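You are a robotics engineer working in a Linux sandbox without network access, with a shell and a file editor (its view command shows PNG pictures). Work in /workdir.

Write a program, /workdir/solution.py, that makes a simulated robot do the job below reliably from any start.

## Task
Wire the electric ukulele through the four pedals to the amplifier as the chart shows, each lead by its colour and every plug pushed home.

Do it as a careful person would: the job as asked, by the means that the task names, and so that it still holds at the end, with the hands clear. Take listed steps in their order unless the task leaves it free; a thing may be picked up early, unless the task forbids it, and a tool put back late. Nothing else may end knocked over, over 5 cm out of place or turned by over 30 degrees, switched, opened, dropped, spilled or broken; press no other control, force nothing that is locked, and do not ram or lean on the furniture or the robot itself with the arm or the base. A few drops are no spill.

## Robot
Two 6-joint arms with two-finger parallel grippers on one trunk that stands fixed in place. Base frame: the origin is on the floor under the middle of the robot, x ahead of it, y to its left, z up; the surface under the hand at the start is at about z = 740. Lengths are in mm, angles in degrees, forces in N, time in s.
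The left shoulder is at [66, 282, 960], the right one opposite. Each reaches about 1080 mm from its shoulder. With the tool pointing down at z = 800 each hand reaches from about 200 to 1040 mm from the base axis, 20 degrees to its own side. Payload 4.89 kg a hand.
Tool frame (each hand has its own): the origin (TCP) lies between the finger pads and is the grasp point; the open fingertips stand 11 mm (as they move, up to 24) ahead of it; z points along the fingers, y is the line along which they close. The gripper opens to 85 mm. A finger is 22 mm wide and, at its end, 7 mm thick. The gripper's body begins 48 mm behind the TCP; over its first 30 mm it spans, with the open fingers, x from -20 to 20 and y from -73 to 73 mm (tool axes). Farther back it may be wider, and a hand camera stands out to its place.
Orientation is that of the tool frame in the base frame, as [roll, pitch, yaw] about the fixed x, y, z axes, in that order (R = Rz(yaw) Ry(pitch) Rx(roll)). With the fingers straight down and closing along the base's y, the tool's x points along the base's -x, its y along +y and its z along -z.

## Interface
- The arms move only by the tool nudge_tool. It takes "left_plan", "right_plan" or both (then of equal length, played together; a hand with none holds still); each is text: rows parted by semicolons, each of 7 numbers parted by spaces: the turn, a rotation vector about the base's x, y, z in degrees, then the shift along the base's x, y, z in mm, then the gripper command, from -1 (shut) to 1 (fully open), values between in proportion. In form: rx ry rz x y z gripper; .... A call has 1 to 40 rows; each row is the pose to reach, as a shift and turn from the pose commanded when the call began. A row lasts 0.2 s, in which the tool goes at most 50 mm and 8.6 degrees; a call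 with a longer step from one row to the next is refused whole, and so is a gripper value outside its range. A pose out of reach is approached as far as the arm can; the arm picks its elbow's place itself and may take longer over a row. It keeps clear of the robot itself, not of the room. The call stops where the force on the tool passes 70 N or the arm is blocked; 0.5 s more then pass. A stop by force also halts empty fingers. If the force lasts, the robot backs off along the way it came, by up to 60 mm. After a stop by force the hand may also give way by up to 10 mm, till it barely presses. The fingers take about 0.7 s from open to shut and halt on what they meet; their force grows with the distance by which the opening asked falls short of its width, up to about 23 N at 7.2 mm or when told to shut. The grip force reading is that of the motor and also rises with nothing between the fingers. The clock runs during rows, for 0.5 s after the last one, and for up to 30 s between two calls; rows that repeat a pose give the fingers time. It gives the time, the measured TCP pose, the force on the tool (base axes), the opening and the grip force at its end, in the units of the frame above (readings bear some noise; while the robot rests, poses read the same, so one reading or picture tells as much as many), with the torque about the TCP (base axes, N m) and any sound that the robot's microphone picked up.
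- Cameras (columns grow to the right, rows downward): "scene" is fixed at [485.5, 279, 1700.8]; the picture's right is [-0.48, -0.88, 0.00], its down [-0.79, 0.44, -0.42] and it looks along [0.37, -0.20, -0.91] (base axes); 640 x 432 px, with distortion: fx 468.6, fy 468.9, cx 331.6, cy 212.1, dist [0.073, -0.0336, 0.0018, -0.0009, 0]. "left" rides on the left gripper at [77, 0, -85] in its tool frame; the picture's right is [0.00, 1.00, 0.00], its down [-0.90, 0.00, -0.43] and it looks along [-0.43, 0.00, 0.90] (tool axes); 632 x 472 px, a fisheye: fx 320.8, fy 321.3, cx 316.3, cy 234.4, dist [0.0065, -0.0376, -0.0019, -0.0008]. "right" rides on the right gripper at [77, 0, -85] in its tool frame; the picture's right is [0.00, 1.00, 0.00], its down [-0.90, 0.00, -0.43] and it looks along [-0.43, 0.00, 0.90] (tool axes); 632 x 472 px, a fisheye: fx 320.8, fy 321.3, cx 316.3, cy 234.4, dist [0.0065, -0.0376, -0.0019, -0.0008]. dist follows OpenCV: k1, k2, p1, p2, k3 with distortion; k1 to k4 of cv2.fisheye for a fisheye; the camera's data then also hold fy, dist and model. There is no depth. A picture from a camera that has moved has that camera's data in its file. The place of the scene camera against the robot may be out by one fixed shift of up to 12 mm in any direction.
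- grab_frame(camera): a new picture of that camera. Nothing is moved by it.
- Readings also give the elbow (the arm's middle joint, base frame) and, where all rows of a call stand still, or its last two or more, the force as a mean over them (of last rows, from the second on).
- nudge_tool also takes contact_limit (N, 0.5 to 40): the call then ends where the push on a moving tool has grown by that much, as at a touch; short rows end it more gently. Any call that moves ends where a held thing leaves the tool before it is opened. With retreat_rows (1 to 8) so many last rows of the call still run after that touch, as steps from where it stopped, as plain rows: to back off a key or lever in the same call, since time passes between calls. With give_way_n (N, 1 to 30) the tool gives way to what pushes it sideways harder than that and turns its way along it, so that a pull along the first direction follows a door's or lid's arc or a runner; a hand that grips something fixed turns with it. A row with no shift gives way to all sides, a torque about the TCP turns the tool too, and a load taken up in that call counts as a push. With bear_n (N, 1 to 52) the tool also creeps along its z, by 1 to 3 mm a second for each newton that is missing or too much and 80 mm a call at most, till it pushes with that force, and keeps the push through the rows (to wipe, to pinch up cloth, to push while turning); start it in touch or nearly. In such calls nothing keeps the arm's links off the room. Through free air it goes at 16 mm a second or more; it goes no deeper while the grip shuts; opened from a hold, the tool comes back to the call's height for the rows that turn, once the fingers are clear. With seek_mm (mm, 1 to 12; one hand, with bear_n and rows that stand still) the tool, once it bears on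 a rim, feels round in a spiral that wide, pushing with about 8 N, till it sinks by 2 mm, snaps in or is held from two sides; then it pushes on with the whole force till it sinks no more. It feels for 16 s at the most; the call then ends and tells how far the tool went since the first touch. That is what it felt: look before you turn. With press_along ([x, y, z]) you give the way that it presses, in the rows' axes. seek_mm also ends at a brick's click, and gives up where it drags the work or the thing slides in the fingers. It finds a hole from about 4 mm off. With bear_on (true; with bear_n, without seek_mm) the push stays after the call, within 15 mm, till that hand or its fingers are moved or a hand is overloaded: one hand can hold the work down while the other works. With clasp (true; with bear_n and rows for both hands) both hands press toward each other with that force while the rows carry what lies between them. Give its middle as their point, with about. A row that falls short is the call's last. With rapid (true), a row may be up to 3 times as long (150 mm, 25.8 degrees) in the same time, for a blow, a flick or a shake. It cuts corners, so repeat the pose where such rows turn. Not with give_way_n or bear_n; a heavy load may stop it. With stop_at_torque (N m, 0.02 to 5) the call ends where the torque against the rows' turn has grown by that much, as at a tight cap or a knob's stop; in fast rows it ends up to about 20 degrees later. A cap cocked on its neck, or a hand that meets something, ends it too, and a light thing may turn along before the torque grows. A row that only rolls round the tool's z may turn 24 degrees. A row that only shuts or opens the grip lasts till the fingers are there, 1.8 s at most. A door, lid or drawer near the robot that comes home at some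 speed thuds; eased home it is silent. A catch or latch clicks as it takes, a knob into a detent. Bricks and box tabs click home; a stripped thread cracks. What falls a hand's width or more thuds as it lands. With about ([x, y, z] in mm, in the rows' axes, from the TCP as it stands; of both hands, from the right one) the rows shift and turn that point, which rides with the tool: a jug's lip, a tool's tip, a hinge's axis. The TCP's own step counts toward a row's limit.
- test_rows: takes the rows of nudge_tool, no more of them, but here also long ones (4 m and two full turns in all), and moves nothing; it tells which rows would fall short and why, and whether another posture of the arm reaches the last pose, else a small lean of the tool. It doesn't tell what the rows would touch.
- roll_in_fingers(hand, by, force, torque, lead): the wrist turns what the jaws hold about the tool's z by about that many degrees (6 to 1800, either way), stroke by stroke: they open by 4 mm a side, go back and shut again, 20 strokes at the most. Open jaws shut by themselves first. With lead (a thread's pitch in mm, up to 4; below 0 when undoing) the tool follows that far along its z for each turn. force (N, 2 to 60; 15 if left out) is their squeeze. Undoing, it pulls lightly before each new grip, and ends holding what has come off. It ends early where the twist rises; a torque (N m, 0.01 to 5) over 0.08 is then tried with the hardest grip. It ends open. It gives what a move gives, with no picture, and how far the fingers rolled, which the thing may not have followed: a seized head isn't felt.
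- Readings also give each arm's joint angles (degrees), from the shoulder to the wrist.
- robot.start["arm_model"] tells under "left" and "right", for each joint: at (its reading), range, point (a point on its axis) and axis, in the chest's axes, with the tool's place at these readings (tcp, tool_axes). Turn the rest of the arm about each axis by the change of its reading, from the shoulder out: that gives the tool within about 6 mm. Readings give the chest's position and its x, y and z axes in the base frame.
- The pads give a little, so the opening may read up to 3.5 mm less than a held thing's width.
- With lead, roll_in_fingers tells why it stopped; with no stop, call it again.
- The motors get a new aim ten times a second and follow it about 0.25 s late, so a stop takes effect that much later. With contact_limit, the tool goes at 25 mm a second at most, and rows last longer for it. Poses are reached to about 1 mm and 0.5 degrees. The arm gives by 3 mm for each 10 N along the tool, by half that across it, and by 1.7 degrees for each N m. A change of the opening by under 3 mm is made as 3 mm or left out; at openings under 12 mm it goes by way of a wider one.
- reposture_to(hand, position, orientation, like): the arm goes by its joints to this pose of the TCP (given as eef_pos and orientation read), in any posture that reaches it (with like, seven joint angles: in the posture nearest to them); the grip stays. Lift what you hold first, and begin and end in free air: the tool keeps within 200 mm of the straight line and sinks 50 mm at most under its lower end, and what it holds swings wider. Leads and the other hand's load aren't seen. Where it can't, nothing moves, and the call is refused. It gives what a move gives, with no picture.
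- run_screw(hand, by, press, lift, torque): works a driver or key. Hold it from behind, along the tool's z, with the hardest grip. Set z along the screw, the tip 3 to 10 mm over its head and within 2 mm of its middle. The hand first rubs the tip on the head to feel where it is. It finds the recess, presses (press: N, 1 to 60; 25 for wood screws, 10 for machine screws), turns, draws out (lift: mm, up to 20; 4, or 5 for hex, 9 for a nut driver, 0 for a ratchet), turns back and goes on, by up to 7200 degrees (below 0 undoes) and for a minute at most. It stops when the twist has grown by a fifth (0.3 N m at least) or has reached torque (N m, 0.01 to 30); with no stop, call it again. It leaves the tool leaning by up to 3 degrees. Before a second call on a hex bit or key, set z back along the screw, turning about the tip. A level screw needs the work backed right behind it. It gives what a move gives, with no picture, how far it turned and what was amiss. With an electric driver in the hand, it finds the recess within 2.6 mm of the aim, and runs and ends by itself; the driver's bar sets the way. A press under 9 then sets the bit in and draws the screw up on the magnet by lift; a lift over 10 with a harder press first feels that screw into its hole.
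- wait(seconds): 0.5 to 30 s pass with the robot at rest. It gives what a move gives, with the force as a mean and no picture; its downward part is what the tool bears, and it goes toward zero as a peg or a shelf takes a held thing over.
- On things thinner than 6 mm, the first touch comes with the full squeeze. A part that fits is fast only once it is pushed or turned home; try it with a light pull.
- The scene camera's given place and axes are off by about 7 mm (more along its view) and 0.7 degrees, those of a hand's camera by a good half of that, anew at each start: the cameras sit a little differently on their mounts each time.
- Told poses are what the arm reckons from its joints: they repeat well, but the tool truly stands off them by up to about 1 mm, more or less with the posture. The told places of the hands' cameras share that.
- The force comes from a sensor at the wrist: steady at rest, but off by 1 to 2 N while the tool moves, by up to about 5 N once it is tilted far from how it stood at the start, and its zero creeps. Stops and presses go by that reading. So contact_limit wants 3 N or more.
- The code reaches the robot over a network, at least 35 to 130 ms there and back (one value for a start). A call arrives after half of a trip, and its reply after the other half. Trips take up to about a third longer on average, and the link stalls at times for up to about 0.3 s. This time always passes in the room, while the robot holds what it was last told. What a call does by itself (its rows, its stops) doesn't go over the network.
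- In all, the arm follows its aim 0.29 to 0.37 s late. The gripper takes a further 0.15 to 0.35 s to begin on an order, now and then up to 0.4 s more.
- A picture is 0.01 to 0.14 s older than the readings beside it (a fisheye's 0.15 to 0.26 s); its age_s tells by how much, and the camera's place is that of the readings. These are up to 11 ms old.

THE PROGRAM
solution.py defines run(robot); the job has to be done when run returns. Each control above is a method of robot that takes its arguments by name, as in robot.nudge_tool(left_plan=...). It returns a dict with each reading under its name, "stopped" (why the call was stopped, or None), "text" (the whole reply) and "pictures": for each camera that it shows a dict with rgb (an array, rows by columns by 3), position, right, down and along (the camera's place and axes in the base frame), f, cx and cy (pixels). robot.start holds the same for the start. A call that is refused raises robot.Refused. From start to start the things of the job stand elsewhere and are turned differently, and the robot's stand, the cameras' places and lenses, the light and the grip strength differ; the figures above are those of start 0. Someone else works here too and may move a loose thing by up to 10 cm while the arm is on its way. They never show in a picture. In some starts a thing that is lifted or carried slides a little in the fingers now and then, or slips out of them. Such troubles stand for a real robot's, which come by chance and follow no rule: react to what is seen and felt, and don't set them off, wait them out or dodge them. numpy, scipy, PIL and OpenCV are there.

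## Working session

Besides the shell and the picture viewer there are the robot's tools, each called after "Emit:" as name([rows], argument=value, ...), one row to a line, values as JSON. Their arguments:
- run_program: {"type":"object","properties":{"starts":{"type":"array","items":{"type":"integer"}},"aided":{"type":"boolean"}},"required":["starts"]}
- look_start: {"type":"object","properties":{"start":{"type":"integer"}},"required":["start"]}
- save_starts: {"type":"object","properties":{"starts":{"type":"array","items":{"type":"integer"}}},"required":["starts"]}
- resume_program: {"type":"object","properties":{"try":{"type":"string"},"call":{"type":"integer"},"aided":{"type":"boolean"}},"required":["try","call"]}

Start 0 reads:
time: 0.0
left_eef_pos: [536.7, 307.8, 988.6]
left_orientation: [-180.0, 0.0, -180.0]
left_contact_force: [0.0, 0.0, 0.0]
left_moment: [0.0, 0.0, 0.0]
left_opening: 85.2
left_grasp_force: 0.0
left_joint angles: [-2.7, 1.4, 0.0, 111.7, 113.2, 90.0, -2.7]
left_elbow: [71.0, 412.9, 1385.1]
right_eef_pos: [651.1, -196.9, 1034.4]
right_orientation: [-180.0, 0.0, 180.0]
right_contact_force: [0.0, 0.0, 0.0]
right_moment: [0.0, 0.0, 0.0]
right_opening: 85.2
right_grasp_force: 0.1
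right_joint angles: [8.5, 18.6, 0.0, 84.2, 102.8, 90.0, 8.5]
right_elbow: [192.9, -393.0, 1362.9]
chest position: [-0.0, 0.0, 960.1]
chest axes: [[1.0, -0.0004, 0.0], [0.0004, 1.0, 0.0], [0.0, 0.0, 1.0]]
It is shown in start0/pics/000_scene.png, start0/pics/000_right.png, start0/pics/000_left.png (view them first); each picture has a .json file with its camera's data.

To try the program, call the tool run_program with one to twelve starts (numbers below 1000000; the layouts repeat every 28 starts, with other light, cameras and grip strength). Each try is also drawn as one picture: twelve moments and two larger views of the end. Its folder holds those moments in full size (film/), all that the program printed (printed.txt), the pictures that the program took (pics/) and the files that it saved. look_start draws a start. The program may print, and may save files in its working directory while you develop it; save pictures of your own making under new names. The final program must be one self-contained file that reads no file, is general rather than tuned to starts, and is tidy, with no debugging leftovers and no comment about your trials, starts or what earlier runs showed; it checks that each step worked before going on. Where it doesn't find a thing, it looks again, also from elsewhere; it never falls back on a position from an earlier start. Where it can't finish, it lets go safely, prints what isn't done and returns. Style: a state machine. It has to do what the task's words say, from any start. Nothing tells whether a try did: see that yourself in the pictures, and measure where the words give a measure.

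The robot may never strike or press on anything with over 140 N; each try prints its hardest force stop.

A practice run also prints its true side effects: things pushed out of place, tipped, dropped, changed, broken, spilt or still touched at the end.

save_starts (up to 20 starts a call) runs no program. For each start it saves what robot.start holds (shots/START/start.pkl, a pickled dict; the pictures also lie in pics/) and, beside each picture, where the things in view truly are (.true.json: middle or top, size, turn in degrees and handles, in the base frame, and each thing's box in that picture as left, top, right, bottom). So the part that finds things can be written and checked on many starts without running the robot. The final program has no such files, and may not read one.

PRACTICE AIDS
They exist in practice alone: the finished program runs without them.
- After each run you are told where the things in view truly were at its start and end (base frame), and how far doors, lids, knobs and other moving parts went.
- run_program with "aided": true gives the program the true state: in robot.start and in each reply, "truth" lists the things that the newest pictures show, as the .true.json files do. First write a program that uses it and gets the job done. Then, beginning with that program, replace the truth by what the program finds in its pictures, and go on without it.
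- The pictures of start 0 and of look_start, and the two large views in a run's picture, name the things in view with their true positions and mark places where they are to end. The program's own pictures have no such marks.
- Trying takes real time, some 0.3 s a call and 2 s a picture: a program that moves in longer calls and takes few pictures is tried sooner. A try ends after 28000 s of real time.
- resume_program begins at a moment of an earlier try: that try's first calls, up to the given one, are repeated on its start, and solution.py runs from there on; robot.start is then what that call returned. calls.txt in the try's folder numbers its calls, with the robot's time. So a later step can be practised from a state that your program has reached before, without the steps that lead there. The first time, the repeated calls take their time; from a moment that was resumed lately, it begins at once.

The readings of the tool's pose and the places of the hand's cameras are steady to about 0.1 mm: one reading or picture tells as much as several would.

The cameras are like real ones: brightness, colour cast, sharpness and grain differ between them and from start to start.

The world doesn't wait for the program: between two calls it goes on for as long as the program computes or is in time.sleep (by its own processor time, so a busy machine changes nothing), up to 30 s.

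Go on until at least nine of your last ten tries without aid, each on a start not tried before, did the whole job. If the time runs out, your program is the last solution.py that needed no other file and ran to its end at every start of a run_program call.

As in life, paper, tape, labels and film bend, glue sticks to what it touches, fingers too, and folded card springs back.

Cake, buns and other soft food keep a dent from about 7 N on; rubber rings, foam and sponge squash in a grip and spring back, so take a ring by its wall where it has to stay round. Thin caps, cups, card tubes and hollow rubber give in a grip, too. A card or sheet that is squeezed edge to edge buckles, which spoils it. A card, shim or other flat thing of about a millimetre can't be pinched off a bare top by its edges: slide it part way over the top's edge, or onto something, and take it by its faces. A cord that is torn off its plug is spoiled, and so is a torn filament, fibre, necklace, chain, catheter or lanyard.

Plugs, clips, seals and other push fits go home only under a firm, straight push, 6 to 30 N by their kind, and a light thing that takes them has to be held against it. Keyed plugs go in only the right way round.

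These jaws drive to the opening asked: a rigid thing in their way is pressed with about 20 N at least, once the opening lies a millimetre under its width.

```bash
cd /workdir; ls -laR . | head -50; cat start0/pics/*.json; nproc; free -g; python3 -c "import cv2, scipy, numpy, sys; print(cv2.__version__, scipy.__version__, numpy.__version__, sys.version)"; pip list 2>/dev/null
```

```text
.:
total 16
drwxr-xr-x  4 agent agent 4096 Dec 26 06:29 .
drwxr-xr-x 22 root  root  4096 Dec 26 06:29 ..
drwxr-xr-x  2 agent agent 4096 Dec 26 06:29 pics
drwxr-xr-x  3 agent agent 4096 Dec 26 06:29 start0

./pics:
total 8
drwxr-xr-x 2 agent agent 4096 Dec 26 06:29 .
drwxr-xr-x 4 agent agent 4096 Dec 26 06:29 ..

./start0:
total 12
drwxr-xr-x 3 agent agent 4096 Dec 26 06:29 .
drwxr-xr-x 4 agent agent 4096 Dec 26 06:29 ..
drwxr-xr-x 2 agent agent 4096 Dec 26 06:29 pics

./start0/pics:
total 1204
drwxr-xr-x 2 agent agent   4096 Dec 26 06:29 .
drwxr-xr-x 3 agent agent   4096 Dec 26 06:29 ..
-rw-r--r-- 1 agent agent    271 Jan  1  1970 000_left.json
-rw-r--r-- 1 agent agent 353471 Jan  1  1970 000_left.png
-rw-r--r-- 1 agent agent    270 Jan  1  1970 000_right.json
-rw-r--r-- 1 agent agent 376749 Jan  1  1970 000_right.png
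-rw-r--r-- 1 agent agent    274 Jan  1  1970 000_scene.json
-rw-r--r-- 1 agent agent 476008 Jan  1  1970 000_scene.png
{"position": [460.2, 307.5, 1071.5], "right": [-0.0006, 1.0, 0.0001], "down": [0.9033, 0.0005, 0.4291], "along": [0.4291, 0.0004, -0.9033], "f": 320.8, "cx": 316.3, "cy": 234.4, "fy": 321.3, "dist": [0.0065, -0.0376, -0.0019, -0.0008], "model": "fisheye", "age_s": 0.227}{"position": [574.7, -197.2, 1118.8], "right": [0.0004, 1.0, 0.0006], "down": [0.9033, -0.0006, 0.429], "along": [0.429, 0.0004, -0.9033], "f": 320.8, "cx": 316.3, "cy": 234.4, "fy": 321.3, "dist": [0.0065, -0.0376, -0.0019, -0.0008], "model": "fisheye", "age_s": 0.165}{"position": [485.5, 279.0, 1700.8], "right": [-0.4826, -0.8758, 0.0], "down": [-0.7943, 0.4377, -0.4214], "along": [0.369, -0.2034, -0.9069], "f": 468.6, "cx": 331.6, "cy": 212.1, "fy": 468.9, "dist": [0.073, -0.0336, 0.0018, -0.0009, 0], "model": "radial", "age_s": 0.094}2
               total        used        free      shared  buff/cache   available
Mem:               3           0           3           0           0           3
Swap:              0           0           0
4.12.0 1.16.1 2.3.5 3.13.15 (main, Aug  5 2026, 12:25:43) [GCC 15.3.0]
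```

View /workdir/start0/pics/000_scene.png

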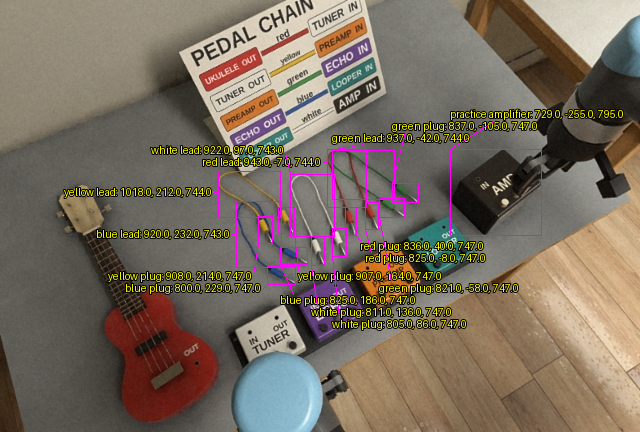

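View /workdir/start0/pics/000_right.png

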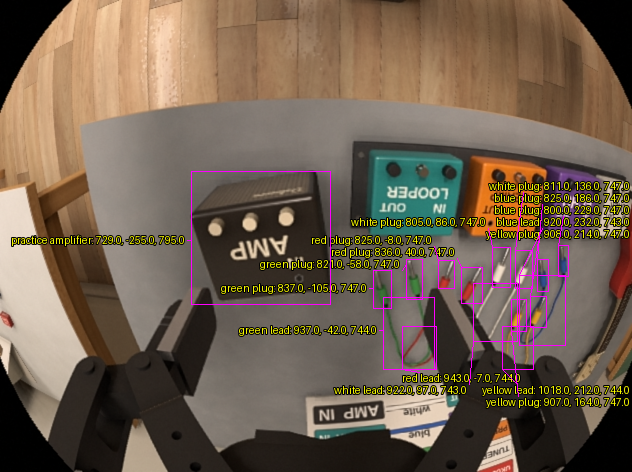

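View /workdir/start0/pics/000_left.png

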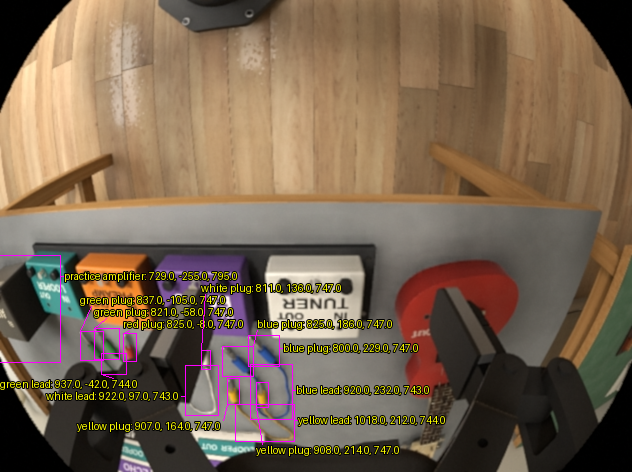

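Emit:
save_starts(starts=[0,1,2,3,4,5,6,7,8,9,10,11,12,13,14,15,16,17,18,19])

```text
shots/0: start.pkl, pics/000_scene.true.json, pics/000_right.true.json, pics/000_left.true.json
shots/1: start.pkl, pics/000_scene.true.json, pics/000_right.true.json, pics/000_left.true.json
shots/2: start.pkl, pics/000_scene.true.json, pics/000_right.true.json, pics/000_left.true.json
shots/3: start.pkl, pics/000_scene.true.json, pics/000_right.true.json, pics/000_left.true.json
shots/4: start.pkl, pics/000_scene.true.json, pics/000_right.true.json, pics/000_left.true.json
shots/5: start.pkl, pics/000_scene.true.json, pics/000_right.true.json, pics/000_left.true.json
shots/6: start.pkl, pics/000_scene.true.json, pics/000_right.true.json, pics/000_left.true.json
shots/7: start.pkl, pics/000_scene.true.json, pics/000_right.true.json, pics/000_left.true.json
shots/8: start.pkl, pics/000_scene.true.json, pics/000_right.true.json, pics/000_left.true.json
shots/9: start.pkl, pics/000_scene.true.json, pics/000_right.true.json, pics/000_left.true.json
shots/10: start.pkl, pics/000_scene.true.json, pics/000_right.true.json, pics/000_left.true.json
shots/11: start.pkl, pics/000_scene.true.json, pics/000_right.true.json, pics/000_left.true.json
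shots/12: start.pkl, pics/000_scene.true.json, pics/000_right.true.json, pics/000_left.true.json
shots/13: start.pkl, pics/000_scene.true.json, pics/000_right.true.json, pics/000_left.true.json
shots/14: start.pkl, pics/000_scene.true.json, pics/000_right.true.json, pics/000_left.true.json
shots/15: start.pkl, pics/000_scene.true.json, pics/000_right.true.json, pics/000_left.true.json
shots/16: start.pkl, pics/000_scene.true.json, pics/000_right.true.json, pics/000_left.true.json
shots/17: start.pkl, pics/000_scene.true.json, pics/000_right.true.json, pics/000_left.true.json
shots/18: start.pkl, pics/000_scene.true.json, pics/000_right.true.json, pics/000_left.true.json
shots/19: start.pkl, pics/000_scene.true.json, pics/000_right.true.json, pics/000_left.true.json
```

Emit:
save_starts(starts=[20,21,22,23,24,25,26,27])

```text
shots/20: start.pkl, pics/000_scene.true.json, pics/000_right.true.json, pics/000_left.true.json
shots/21: start.pkl, pics/000_scene.true.json, pics/000_right.true.json, pics/000_left.true.json
shots/22: start.pkl, pics/000_scene.true.json, pics/000_right.true.json, pics/000_left.true.json
shots/23: start.pkl, pics/000_scene.true.json, pics/000_right.true.json, pics/000_left.true.json
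shots/24: start.pkl, pics/000_scene.true.json, pics/000_right.true.json, pics/000_left.true.json
shots/25: start.pkl, pics/000_scene.true.json, pics/000_right.true.json, pics/000_left.true.json
shots/26: start.pkl, pics/000_scene.true.json, pics/000_right.true.json, pics/000_left.true.json
shots/27: start.pkl, pics/000_scene.true.json, pics/000_right.true.json, pics/000_left.true.json
```

```bash
cd /workdir; ls shots/0 shots/0/pics; cat shots/0/pics/000_scene.true.json; echo; python3 -c "
import pickle
d=pickle.load(open('shots/0/start.pkl','rb'))
for k,v in d.items():
    if k=='pictures':
        for c,p in v.items(): print(c,{a:(b if a!='rgb' else b.shape) for a,b in p.items()})
    else: print(k,repr(v))
"
python3 - <<'E'
from PIL import Image
import numpy as np
for g in range(0,28,4):
    im=Image.new('RGB',(1920,1296))
    for i in range(4):
        p=Image.open(f'shots/{g+i}/pics/000_scene.png')
        print(g+i,p.size)
        im.paste(p.resize((960,648),Image.LANCZOS),((i%2)*960,(i//2)*648))
    im.save(f'/tmp/m{g}.png')
E
```

```text
shots/0:
pics
start.pkl

shots/0/pics:
000_left.json
000_left.png
000_left.true.json
000_right.json
000_right.png
000_right.true.json
000_scene.json
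000_scene.png
000_scene.true.json
{"time_s": 0.0, "things": [{"name": "red lead", "centre": [943.0, -7.0, 744.0], "corners": [[1003.0, -43.0, 742.0], [1011.0, -2.0, 742.0], [867.0, 33.0, 747.0], [857.0, -13.0, 748.0]], "top_z": 748.0, "box": [327, 149, 366, 207]}, {"name": "red plug", "centre": [836.0, 40.0, 747.0], "size": [14.0, 14.0, 68.0], "yaw": -103.0, "tilt": 90, "foot_top_z": [740.0, 755.0], "box": [345, 207, 356, 235]}, {"name": "red plug", "centre": [825.0, -8.0, 747.0], "size": [14.0, 14.0, 68.0], "yaw": -99.0, "tilt": 89, "foot_top_z": [739.0, 755.0], "box": [365, 202, 378, 229]}, {"name": "yellow lead", "centre": [1018.0, 212.0, 744.0], "corners": [[939.0, 163.0, 747.0], [1079.0, 218.0, 742.0], [1070.0, 256.0, 742.0], [940.0, 213.0, 747.0]], "top_z": 747.0, "box": [218, 171, 280, 217]}, {"name": "yellow plug", "centre": [908.0, 214.0, 747.0], "size": [14.0, 14.0, 68.0], "yaw": -91.0, "tilt": 90, "foot_top_z": [740.0, 755.0], "box": [258, 216, 272, 243]}, {"name": "yellow plug", "centre": [907.0, 164.0, 747.0], "size": [14.0, 14.0, 68.0], "yaw": -91.0, "tilt": 90, "foot_top_z": [740.0, 755.0], "box": [278, 207, 294, 233]}, {"name": "green lead", "centre": [937.0, -42.0, 744.0], "corners": [[867.0, -95.0, 747.0], [1006.0, -34.0, 746.0], [991.0, -1.0, 743.0], [851.0, -47.0, 747.0]], "top_z": 747.0, "box": [332, 150, 394, 199]}, {"name": "green plug", "centre": [821.0, -58.0, 747.0], "size": [14.0, 14.0, 68.0], "yaw": -69.0, "tilt": 90, "foot_top_z": [739.0, 755.0], "box": [379, 198, 404, 217]}, {"name": "green plug", "centre": [837.0, -105.0, 747.0], "size": [14.0, 14.0, 68.0], "yaw": -71.0, "tilt": 90, "foot_top_z": [739.0, 755.0], "box": [392, 183, 418, 202]}, {"name": "blue lead", "centre": [920.0, 232.0, 743.0], "corners": [[852.0, 202.0, 747.0], [988.0, 210.0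, 742.0], [986.0, 243.0, 742.0], [827.0, 245.0, 747.0]], "top_z": 747.0, "box": [236, 201, 281, 267]}, {"name": "blue plug", "centre": [800.0, 229.0, 747.0], "size": [14.0, 14.0, 68.0], "yaw": -60.0, "tilt": 90, "foot_top_z": [740.0, 755.0], "box": [267, 266, 295, 284]}, {"name": "blue plug", "centre": [825.0, 186.0, 747.0], "size": [14.0, 14.0, 68.0], "yaw": -60.0, "tilt": 90, "foot_top_z": [740.0, 754.0], "box": [280, 247, 307, 264]}, {"name": "white lead", "centre": [922.0, 97.0, 743.0], "corners": [[988.0, 72.0, 742.0], [989.0, 109.0, 742.0], [843.0, 132.0, 747.0], [836.0, 83.0, 747.0]], "top_z": 747.0, "box": [290, 174, 334, 236]}, {"name": "white plug", "centre": [811.0, 136.0, 747.0], "size": [14.0, 14.0, 68.0], "yaw": -97.0, "tilt": 90, "foot_top_z": [740.0, 754.0], "box": [311, 236, 324, 265]}, {"name": "white plug", "centre": [805.0, 86.0, 747.0], "size": [14.0, 14.0, 68.0], "yaw": -97.0, "tilt": 90, "foot_top_z": [740.0, 755.0], "box": [332, 228, 346, 256]}, {"name": "practice amplifier", "centre": [729.0, -255.0, 795.0], "size": [130.0, 110.0, 111.0], "yaw": -81.0, "tilt": 0, "foot_top_z": [740.0, 851.0], "box": [450, 149, 541, 235]}]}
stopped None
text 'time: 0.0\nleft_eef_pos: [536.7, 307.8, 988.6]\nleft_orientation: [-180.0, 0.0, -180.0]\nleft_contact_force: [0.0, 0.0, 0.0]\nleft_moment: [0.0, 0.0, 0.0]\nleft_opening: 85.2\nleft_grasp_force: 0.0\nleft_joint angles: [-2.7, 1.4, 0.0, 111.7, 113.2, 90.0, -2.7]\nleft_elbow: [71.0, 412.9, 1385.1]\nright_eef_pos: [651.1, -196.9, 1034.4]\nright_orientation: [-180.0, 0.0, 180.0]\nright_contact_force: [0.0, 0.0, 0.0]\nright_moment: [0.0, 0.0, 0.0]\nright_opening: 85.2\nright_grasp_force: 0.1\nright_joint angles: [8.5, 18.6, 0.0, 84.2, 102.8, 90.0, 8.5]\nright_elbow: [192.9, -393.0, 1362.9]\nchest position: [-0.0, 0.0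, 960.1]\nchest axes: [[1.0, -0.0004, 0.0], [0.0004, 1.0, 0.0], [0.0, 0.0, 1.0]]'
time 0.0
left_eef_pos [536.7, 307.8, 988.6]
left_orientation [-180.0, 0.0, -180.0]
left_contact_force [0.0, 0.0, 0.0]
left_moment [0.0, 0.0, 0.0]
left_opening 85.2
left_grasp_force 0.0
left_joint angles [-2.7, 1.4, 0.0, 111.7, 113.2, 90.0, -2.7]
left_elbow [71.0, 412.9, 1385.1]
right_eef_pos [651.1, -196.9, 1034.4]
right_orientation [-180.0, 0.0, 180.0]
right_contact_force [0.0, 0.0, 0.0]
right_moment [0.0, 0.0, 0.0]
right_opening 85.2
right_grasp_force 0.1
right_joint angles [8.5, 18.6, 0.0, 84.2, 102.8, 90.0, 8.5]
right_elbow [192.9, -393.0, 1362.9]
chest position [-0.0, 0.0, 960.1]
chest axes [[1.0, -0.0004, 0.0], [0.0004, 1.0, 0.0], [0.0, 0.0, 1.0]]
scene {'position': array([ 485.5,  279. , 1700.8]), 'right': array([-0.4826, -0.8758,  0.    ]), 'down': array([-0.7943,  0.4377, -0.4214]), 'along': array([ 0.369 , -0.2034, -0.9069]), 'f': 468.6, 'cx': 331.6, 'cy': 212.1, 'fy': 468.9, 'dist': array([ 0.073 , -0.0336,  0.0018, -0.0009,  0.    ]), 'model': 'radial', 'age_s': 0.094, 'rgb': (432, 640, 3)}
right {'position': array([ 574.7, -197.2, 1118.8]), 'right': array([4.e-04, 1.e+00, 6.e-04]), 'down': array([ 9.033e-01, -6.000e-04,  4.290e-01]), 'along': array([ 4.290e-01,  4.000e-04, -9.033e-01]), 'f': 320.8, 'cx': 316.3, 'cy': 234.4, 'fy': 321.3, 'dist': array([ 0.0065, -0.0376, -0.0019, -0.0008]), 'model': 'fisheye', 'age_s': 0.165, 'rgb': (472, 632, 3)}
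left {'position': array([ 460.2,  307.5, 1071.5]), 'right': array([-6.e-04,  1.e+00,  1.e-04]), 'down': array([9.033e-01, 5.000e-04, 4.291e-01]), 'along': array([ 4.291e-01,  4.000e-04, -9.033e-01]), 'f': 320.8, 'cx': 316.3, 'cy': 234.4, 'fy': 321.3, 'dist': array([ 0.0065, -0.0376, -0.0019, -0.0008]), 'model': 'fisheye', 'age_s': 0.227, 'rgb': (472, 632, 3)}
arm_model {'left': {'at': [-2.69, 1.43, 0.0, 111.74, 113.16, 89.97, -2.66], 'range': [[-170.0, 170.0], [-95.0, 112.0], [0.0, 0.0], [2.0, 164.0], [-66.0, 273.0], [-170.0, 170.0], [-175.0, 175.0]], 'point': [[60.0, 420.0, 0.0], [66.5, 282.2, 0.0], [66.5, 282.2, 0.0], [70.9, 413.5, 424.9], [430.9, 430.4, 270.6], [436.9, 303.6, 270.6], [536.7, 308.2, 170.6]], 'axis': [[0.0, 0.0, -1.0], [-0.047, 0.9989, 0.0], [0.0, 0.0, 0.0], [-0.047, 0.9989, 0.0], [0.047, -0.9989, 0.0], [0.9989, 0.047, -0.0003], [0.0003, 0.0006, 1.0]], 'slides': [False, False, False, False, False, False, False], 'tcp': [536.7, 308.1, 28.5], 'tool_axes': [[-1.0, -0.0006, 0.0003], [-0.0006, 1.0, -0.0006], [-0.0003, -0.0006, -1.0]]}, 'right': {'at': [8.47, 18.55, 0.0, 84.21, 102.76, 90.01, 8.49], 'range': [[-170.0, 170.0], [-95.0, 112.0], [0.0, 0.0], [2.0, 164.0], [-66.0, 273.0], [-170.0, 170.0], [-175.0, 175.0]], 'point': [[60.0, -420.0, 0.0], [39.7, -283.5, 0.0], [39.7, -283.5, 0.0], [192.7, -393.2, 402.9], [570.9, -336.8, 316.3], [552.2, -211.2, 316.3], [651.1, -196.5, 216.3]], 'axis': [[0.0, 0.0, 1.0], [-0.1473, 0.9891, 0.0], [0.0, 0.0, 0.0], [-0.1473, 0.9891, 0.0], [0.1473, -0.9891, 0.0], [-0.9891, -0.1473, 0.0001], [-0.0001, -0.0001, -1.0]], 'slides': [False, False, False, False, False, False, False], 'tcp': [651.0, -196.5, 74.3], 'tool_axes': [[-1.0, 0.0004, 0.0001], [0.0004, 1.0, -0.0001], [-0.0001, -0.0001, -1.0]]}}
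0 (640, 432)
1 (640, 432)
2 (640, 432)
3 (640, 432)
4 (640, 432)
5 (640, 432)
6 (640, 432)
7 (640, 432)
8 (640, 432)
9 (640, 432)
10 (640, 432)
11 (640, 432)
12 (640, 432)
13 (640, 432)
14 (640, 432)
15 (640, 432)
16 (640, 432)
17 (640, 432)
18 (640, 432)
19 (640, 432)
20 (640, 432)
21 (640, 432)
22 (640, 432)
23 (640, 432)
24 (640, 432)
25 (640, 432)
26 (640, 432)
27 (640, 432)
```

View /tmp/m0.png

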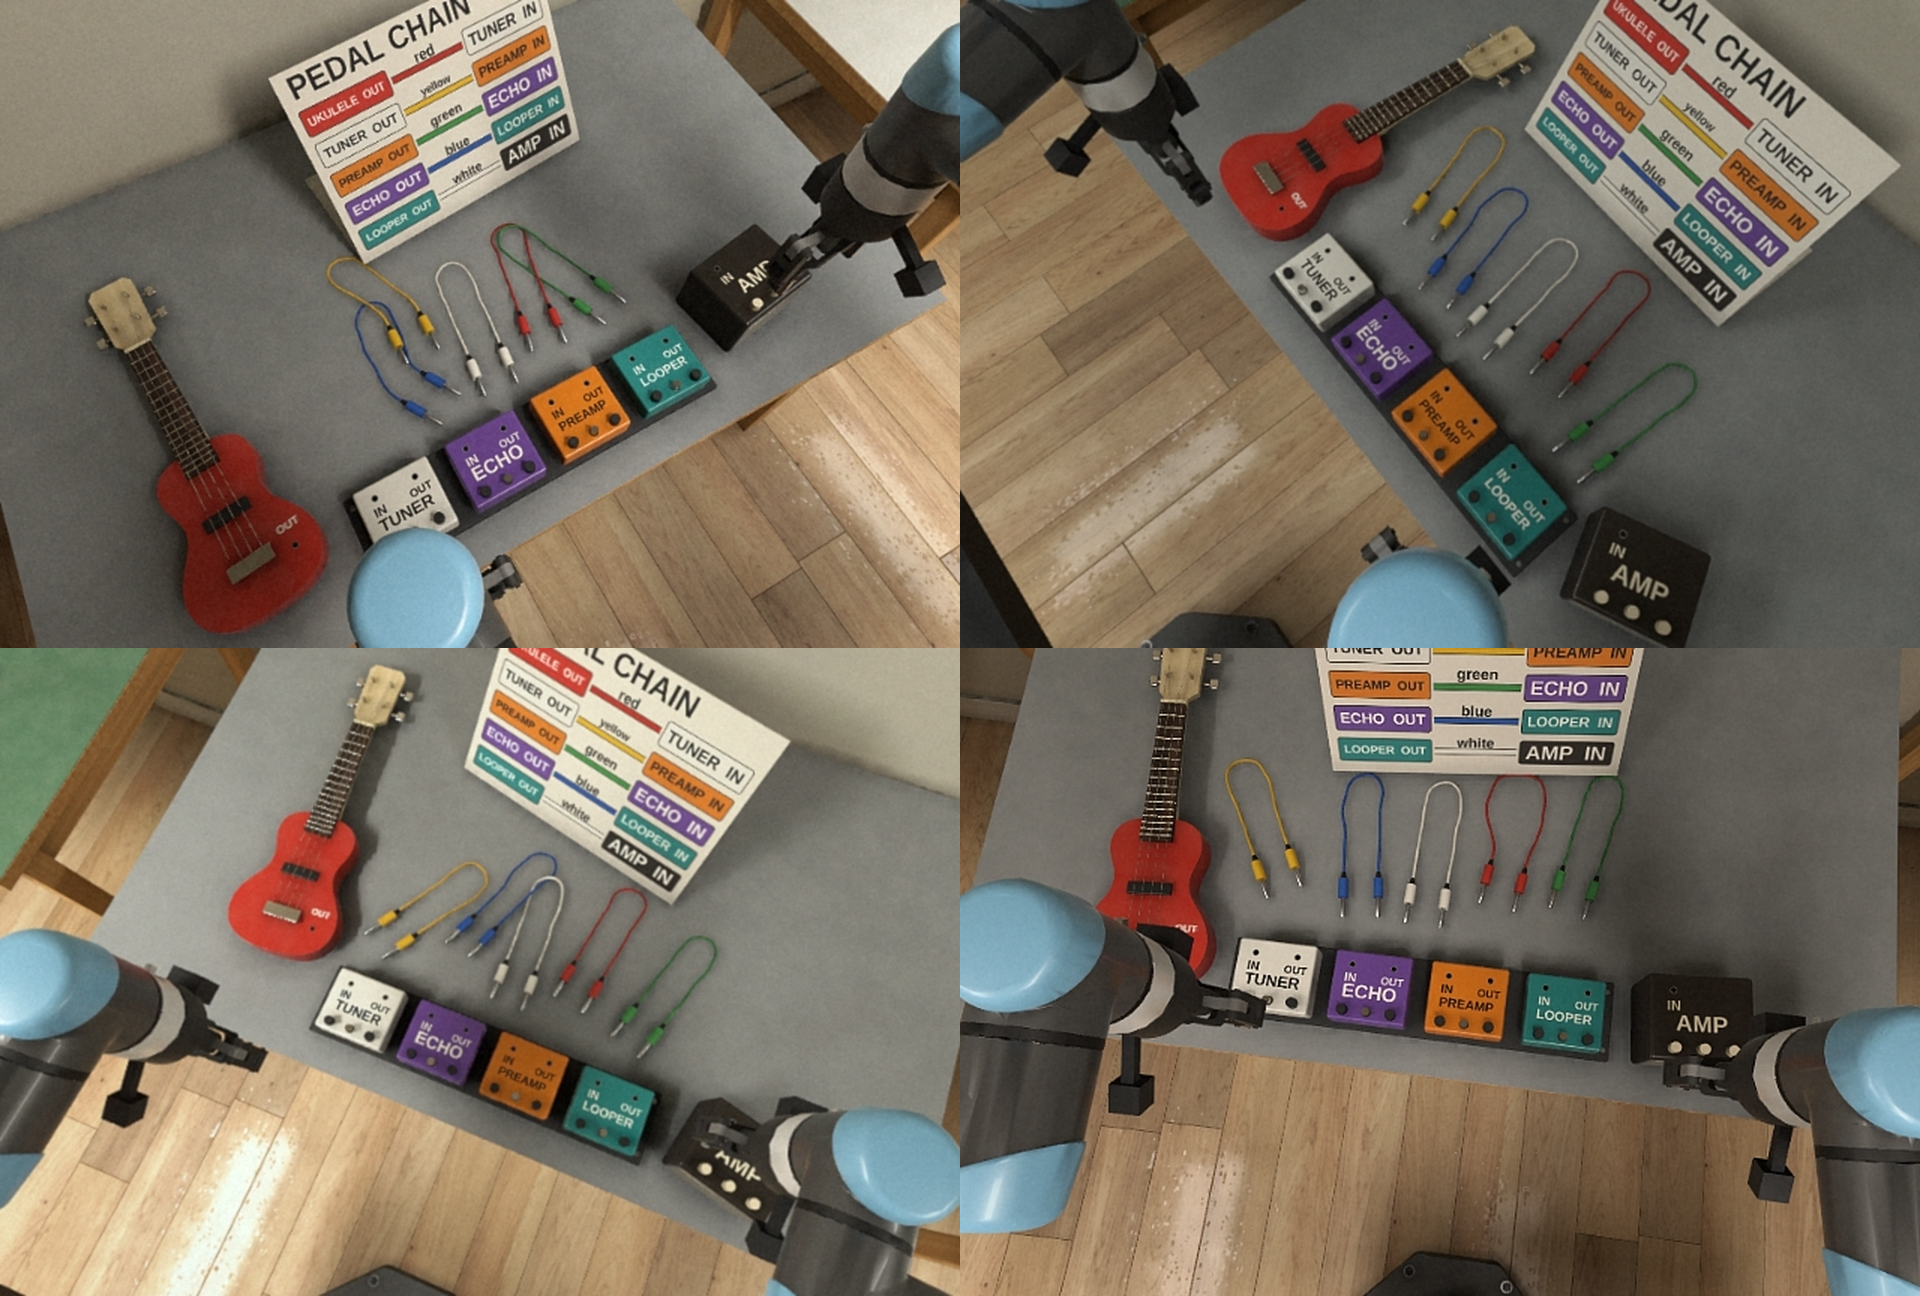

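View /tmp/m4.png

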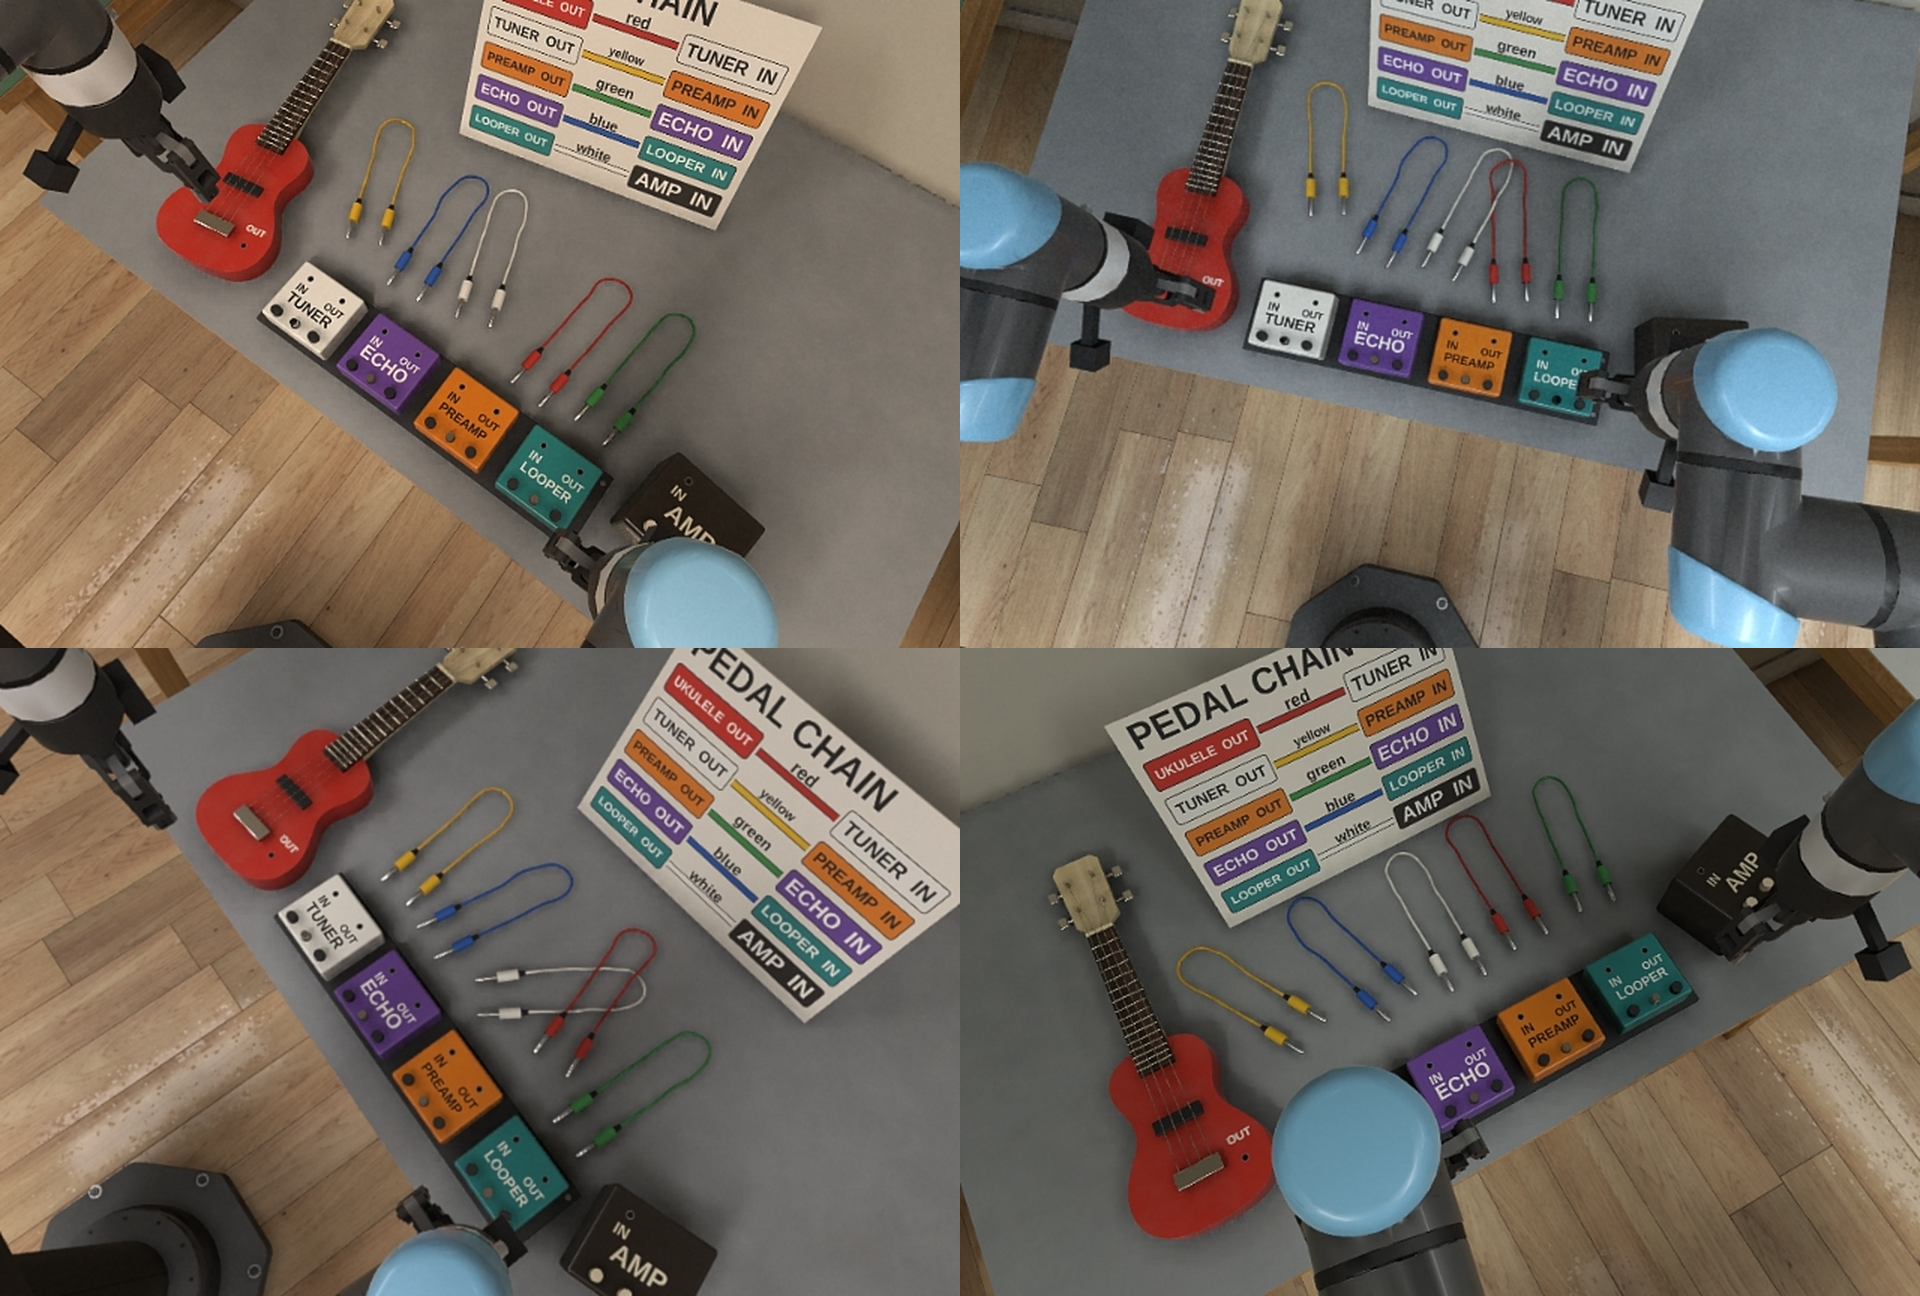

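```bash
cd /workdir; python3 - <<'E'
from PIL import Image
import numpy as np
for k,g in enumerate((8,18)):
    im=Image.new('RGB',(1920,1296))
    for i in range(10):
        p=Image.open(f'shots/{g+i}/pics/000_scene.png')
        im.paste(p.resize((480,324*4//3),Image.LANCZOS) if 0 else p.resize((480,324),Image.LANCZOS),((i%4)*480,(i//4)*324))
    im.crop((0,0,1920,972)).save(f'/tmp/n{k}.png')
import json,pickle
for s in range(28):
    th={}
    L=[]
    for c in ('scene','left','right'):
        for t in json.load(open(f'shots/{s}/pics/000_{c}.true.json'))['things']:
            k=(t['name'],tuple(t['centre']))
            th[k]=t
    d=pickle.load(open(f'shots/{s}/start.pkl','rb'))
    out=f'{s:2d} '
    for col in ('yellow','blue','white','red','green'):
        ps=[t for (n,_),t in th.items() if n==col+' plug']
        out+=col[0]+':'+' '.join(f"{t['centre'][0]:.0f},{t['centre'][1]:.0f},{t['yaw']:.0f}" for t in ps[:1])+' '
    a=[t for (n,_),t in th.items() if 'ampl' in n]
    out+=' amp '+str([(t['centre'],t['yaw']) for t in a])+str(set(n for n,_ in th if not any(w in n for w in('plug','lead','ampl'))))
    print(out, np.round(d['pictures']['scene']['position']), round(d['pictures']['scene']['f']), round(d['pictures']['left']['f']))
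E
```

```text
 0 y:908,214,-91 b:800,229,-60 w:811,136,-97 r:836,40,-103 g:821,-58,-69  amp [([729.0, -255.0, 795.0], -81.0)]set() [ 486.  279. 1701.] 469 321
 1 y:865,327,-73 b:816,229,-75 w:812,135,-83 r:854,29,-82 g:806,-75,-94  amp []{'electric ukulele'} [ 574. -112. 1677.] 466 321
 2 y:830,244,-121 b:866,123,-113 w:812,35,-90 r:851,-60,-100 g:824,-168,-108  amp [([685.0, -359.0, 795.0], -104.0)]set() [ 594.  -59. 1746.] 435 321
 3 y:832,360,-63 b:820,239,-82 w:823,145,-92 r:866,40,-98 g:869,-62,-102  amp [([691.0, -248.0, 795.0], -86.0)]set() [ 542.   39. 1734.] 470 321
 4 y:832,266,-66 b:811,163,-83 w:828,59,-70 r:798,-74,-95 g:806,-174,-96  amp [([735.0, -350.0, 795.0], -98.0)]set() [ 563. -193. 1688.] 463 321
 5 y:881,236,-76 b:838,138,-103 w:839,36,-105 r:809,-65,-78 g:806,-165,-83  amp []{'electric ukulele'} [ 594.  -56. 1742.] 449 321
 6 y:810,136,-82 b:809,43,-98 w:826,-75,-118 r:832,-174,-75 g:799,-268,-93  amp [([743.0, -440.0, 795.0], -70.0)]set() [ 660. -294. 1728.] 514 321
 7 y:847,251,-60 b:833,127,-72 w:830,24,-91 r:842,-79,-92 g:847,-194,-102  amp [([740.0, -359.0, 795.0], -70.0)]set() [ 501.  166. 1714.] 507 321
 8 y:844,141,-68 b:824,41,-93 w:841,-55,-86 r:848,-151,-101 g:798,-278,-81  amp [([672.0, -460.0, 795.0], -92.0)]set() [ 683. -254. 1725.] 461 321
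 9 y:864,243,-102 b:862,144,-101 w:825,39,-83 r:859,-73,-107 g:827,-180,-71  amp [([732.0, -354.0, 795.0], -75.0)]set() [ 678.  208. 1715.] 504 321
10 y:893,234,-71 b:892,126,-77 w:848,39,-89 r:855,-66,-74 g:889,-172,-74  amp [([773.0, -356.0, 795.0], -75.0)]set() [ 671. -187. 1712.] 475 321
11 y:836,214,-88 b:818,104,-114 w:855,-54,79 r:805,-123,-87 g:838,-219,-96  amp [([715.0, -407.0, 795.0], -80.0)]set() [ 520.  123. 1700.] 449 321
12 y:858,266,-119 b:805,126,-81 w:812,35,-90 r:875,-50,-96 g:853,-178,-102  amp [([681.0, -368.0, 795.0], -90.0)]set() [ 578.    9. 1727.] 448 321
13 y:846,303,-70 b:822,186,-73 w:827,79,-103 r:816,-23,-92 g:824,-120,-77  amp [([688.0, -313.0, 795.0], -97.0)]set() [ 683.   69. 1733.] 381 321
14 y:835,305,-92 b:798,188,-75 w:806,77,-98 r:857,-11,-92 g:872,-111,-74  amp [([686.0, -313.0, 795.0], -89.0)]set() [ 658.   11. 1723.] 366 321
15 y:871,275,-62 b:876,176,-111 w:841,101,82 r:877,-19,-120 g:849,-117,-97  amp []{'electric ukulele'} [ 528. -663. 1356.] 512 321
16 y:884,136,-97 b:816,34,-75 w:825,-70,-75 r:819,-169,-74 g:881,-264,-91  amp []{'electric ukulele'} [ 546.  -72. 1782.] 453 321
17 y:829,154,-95 b:829,39,-117 w:835,-67,-94 r:847,-165,-106 g:836,-289,-112  amp [([754.0, -452.0, 795.0], -64.0)]set() [ 497. -208. 1708.] 459 321
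18 y:795,225,-76 b:831,127,-83 w:806,26,-87 r:816,-73,-103 g:854,-175,-86  amp []{'electric ukulele'} [ 573.  245. 1687.] 540 321
19 y:801,135,-88 b:800,23,-89 w:845,-67,-77 r:837,-162,-77 g:830,-263,-68  amp [([710.0, -468.0, 795.0], -85.0)]set() [ 507.   10. 1681.] 446 321
20 y:882,229,-70 b:820,164,-105 w:820,52,-76 r:840,-49,-96 g:848,-179,-110  amp [([704.0, -371.0, 795.0], -84.0)]set() [ 5.620e+02 -1.000e+00  1.738e+03] 440 321
21 y:851,247,-82 b:866,138,-106 w:807,31,-70 r:843,-66,-79 g:813,-176,-101  amp [([722.0, -350.0, 795.0], -100.0)]set() [ 647.   11. 1743.] 349 321
22 y:840,142,-96 b:861,46,-82 w:812,-65,-90 r:826,-150,-97 g:857,-249,-116  amp [([659.0, -444.0, 795.0], -95.0)]set() [ 659.  169. 1701.] 516 321
23 y:824,205,-83 b:883,75,-112 w:813,-15,-90 r:828,-129,80 g:797,-264,-62  amp [([668.0, -402.0, 795.0], -77.0)]set() [ 595.   64. 1703.] 467 321
24 y:856,125,-96 b:824,28,-95 w:819,-69,-102 r:820,-180,-101 g:908,-249,-103  amp [([684.0, -477.0, 795.0], -61.0)]set() [ 653. -214. 1758.] 335 321
25 y:867,331,-70 b:812,223,-85 w:820,123,-87 r:802,29,-94 g:854,-89,-60  amp [([709.0, -275.0, 795.0], -73.0)]set() [ 617.  232. 1747.] 403 321
26 y:812,230,-98 b:849,123,-89 w:802,29,-99 r:835,-59,-94 g:859,-163,-90  amp []{'electric ukulele'} [ 451.  183. 1699.] 494 321
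27 y:882,215,-58 b:804,154,-79 w:817,29,-93 r:867,-70,-102 g:845,-171,-86  amp [([687.0, -354.0, 795.0], -87.0)]set() [ 563.   16. 1723.] 400 321
```

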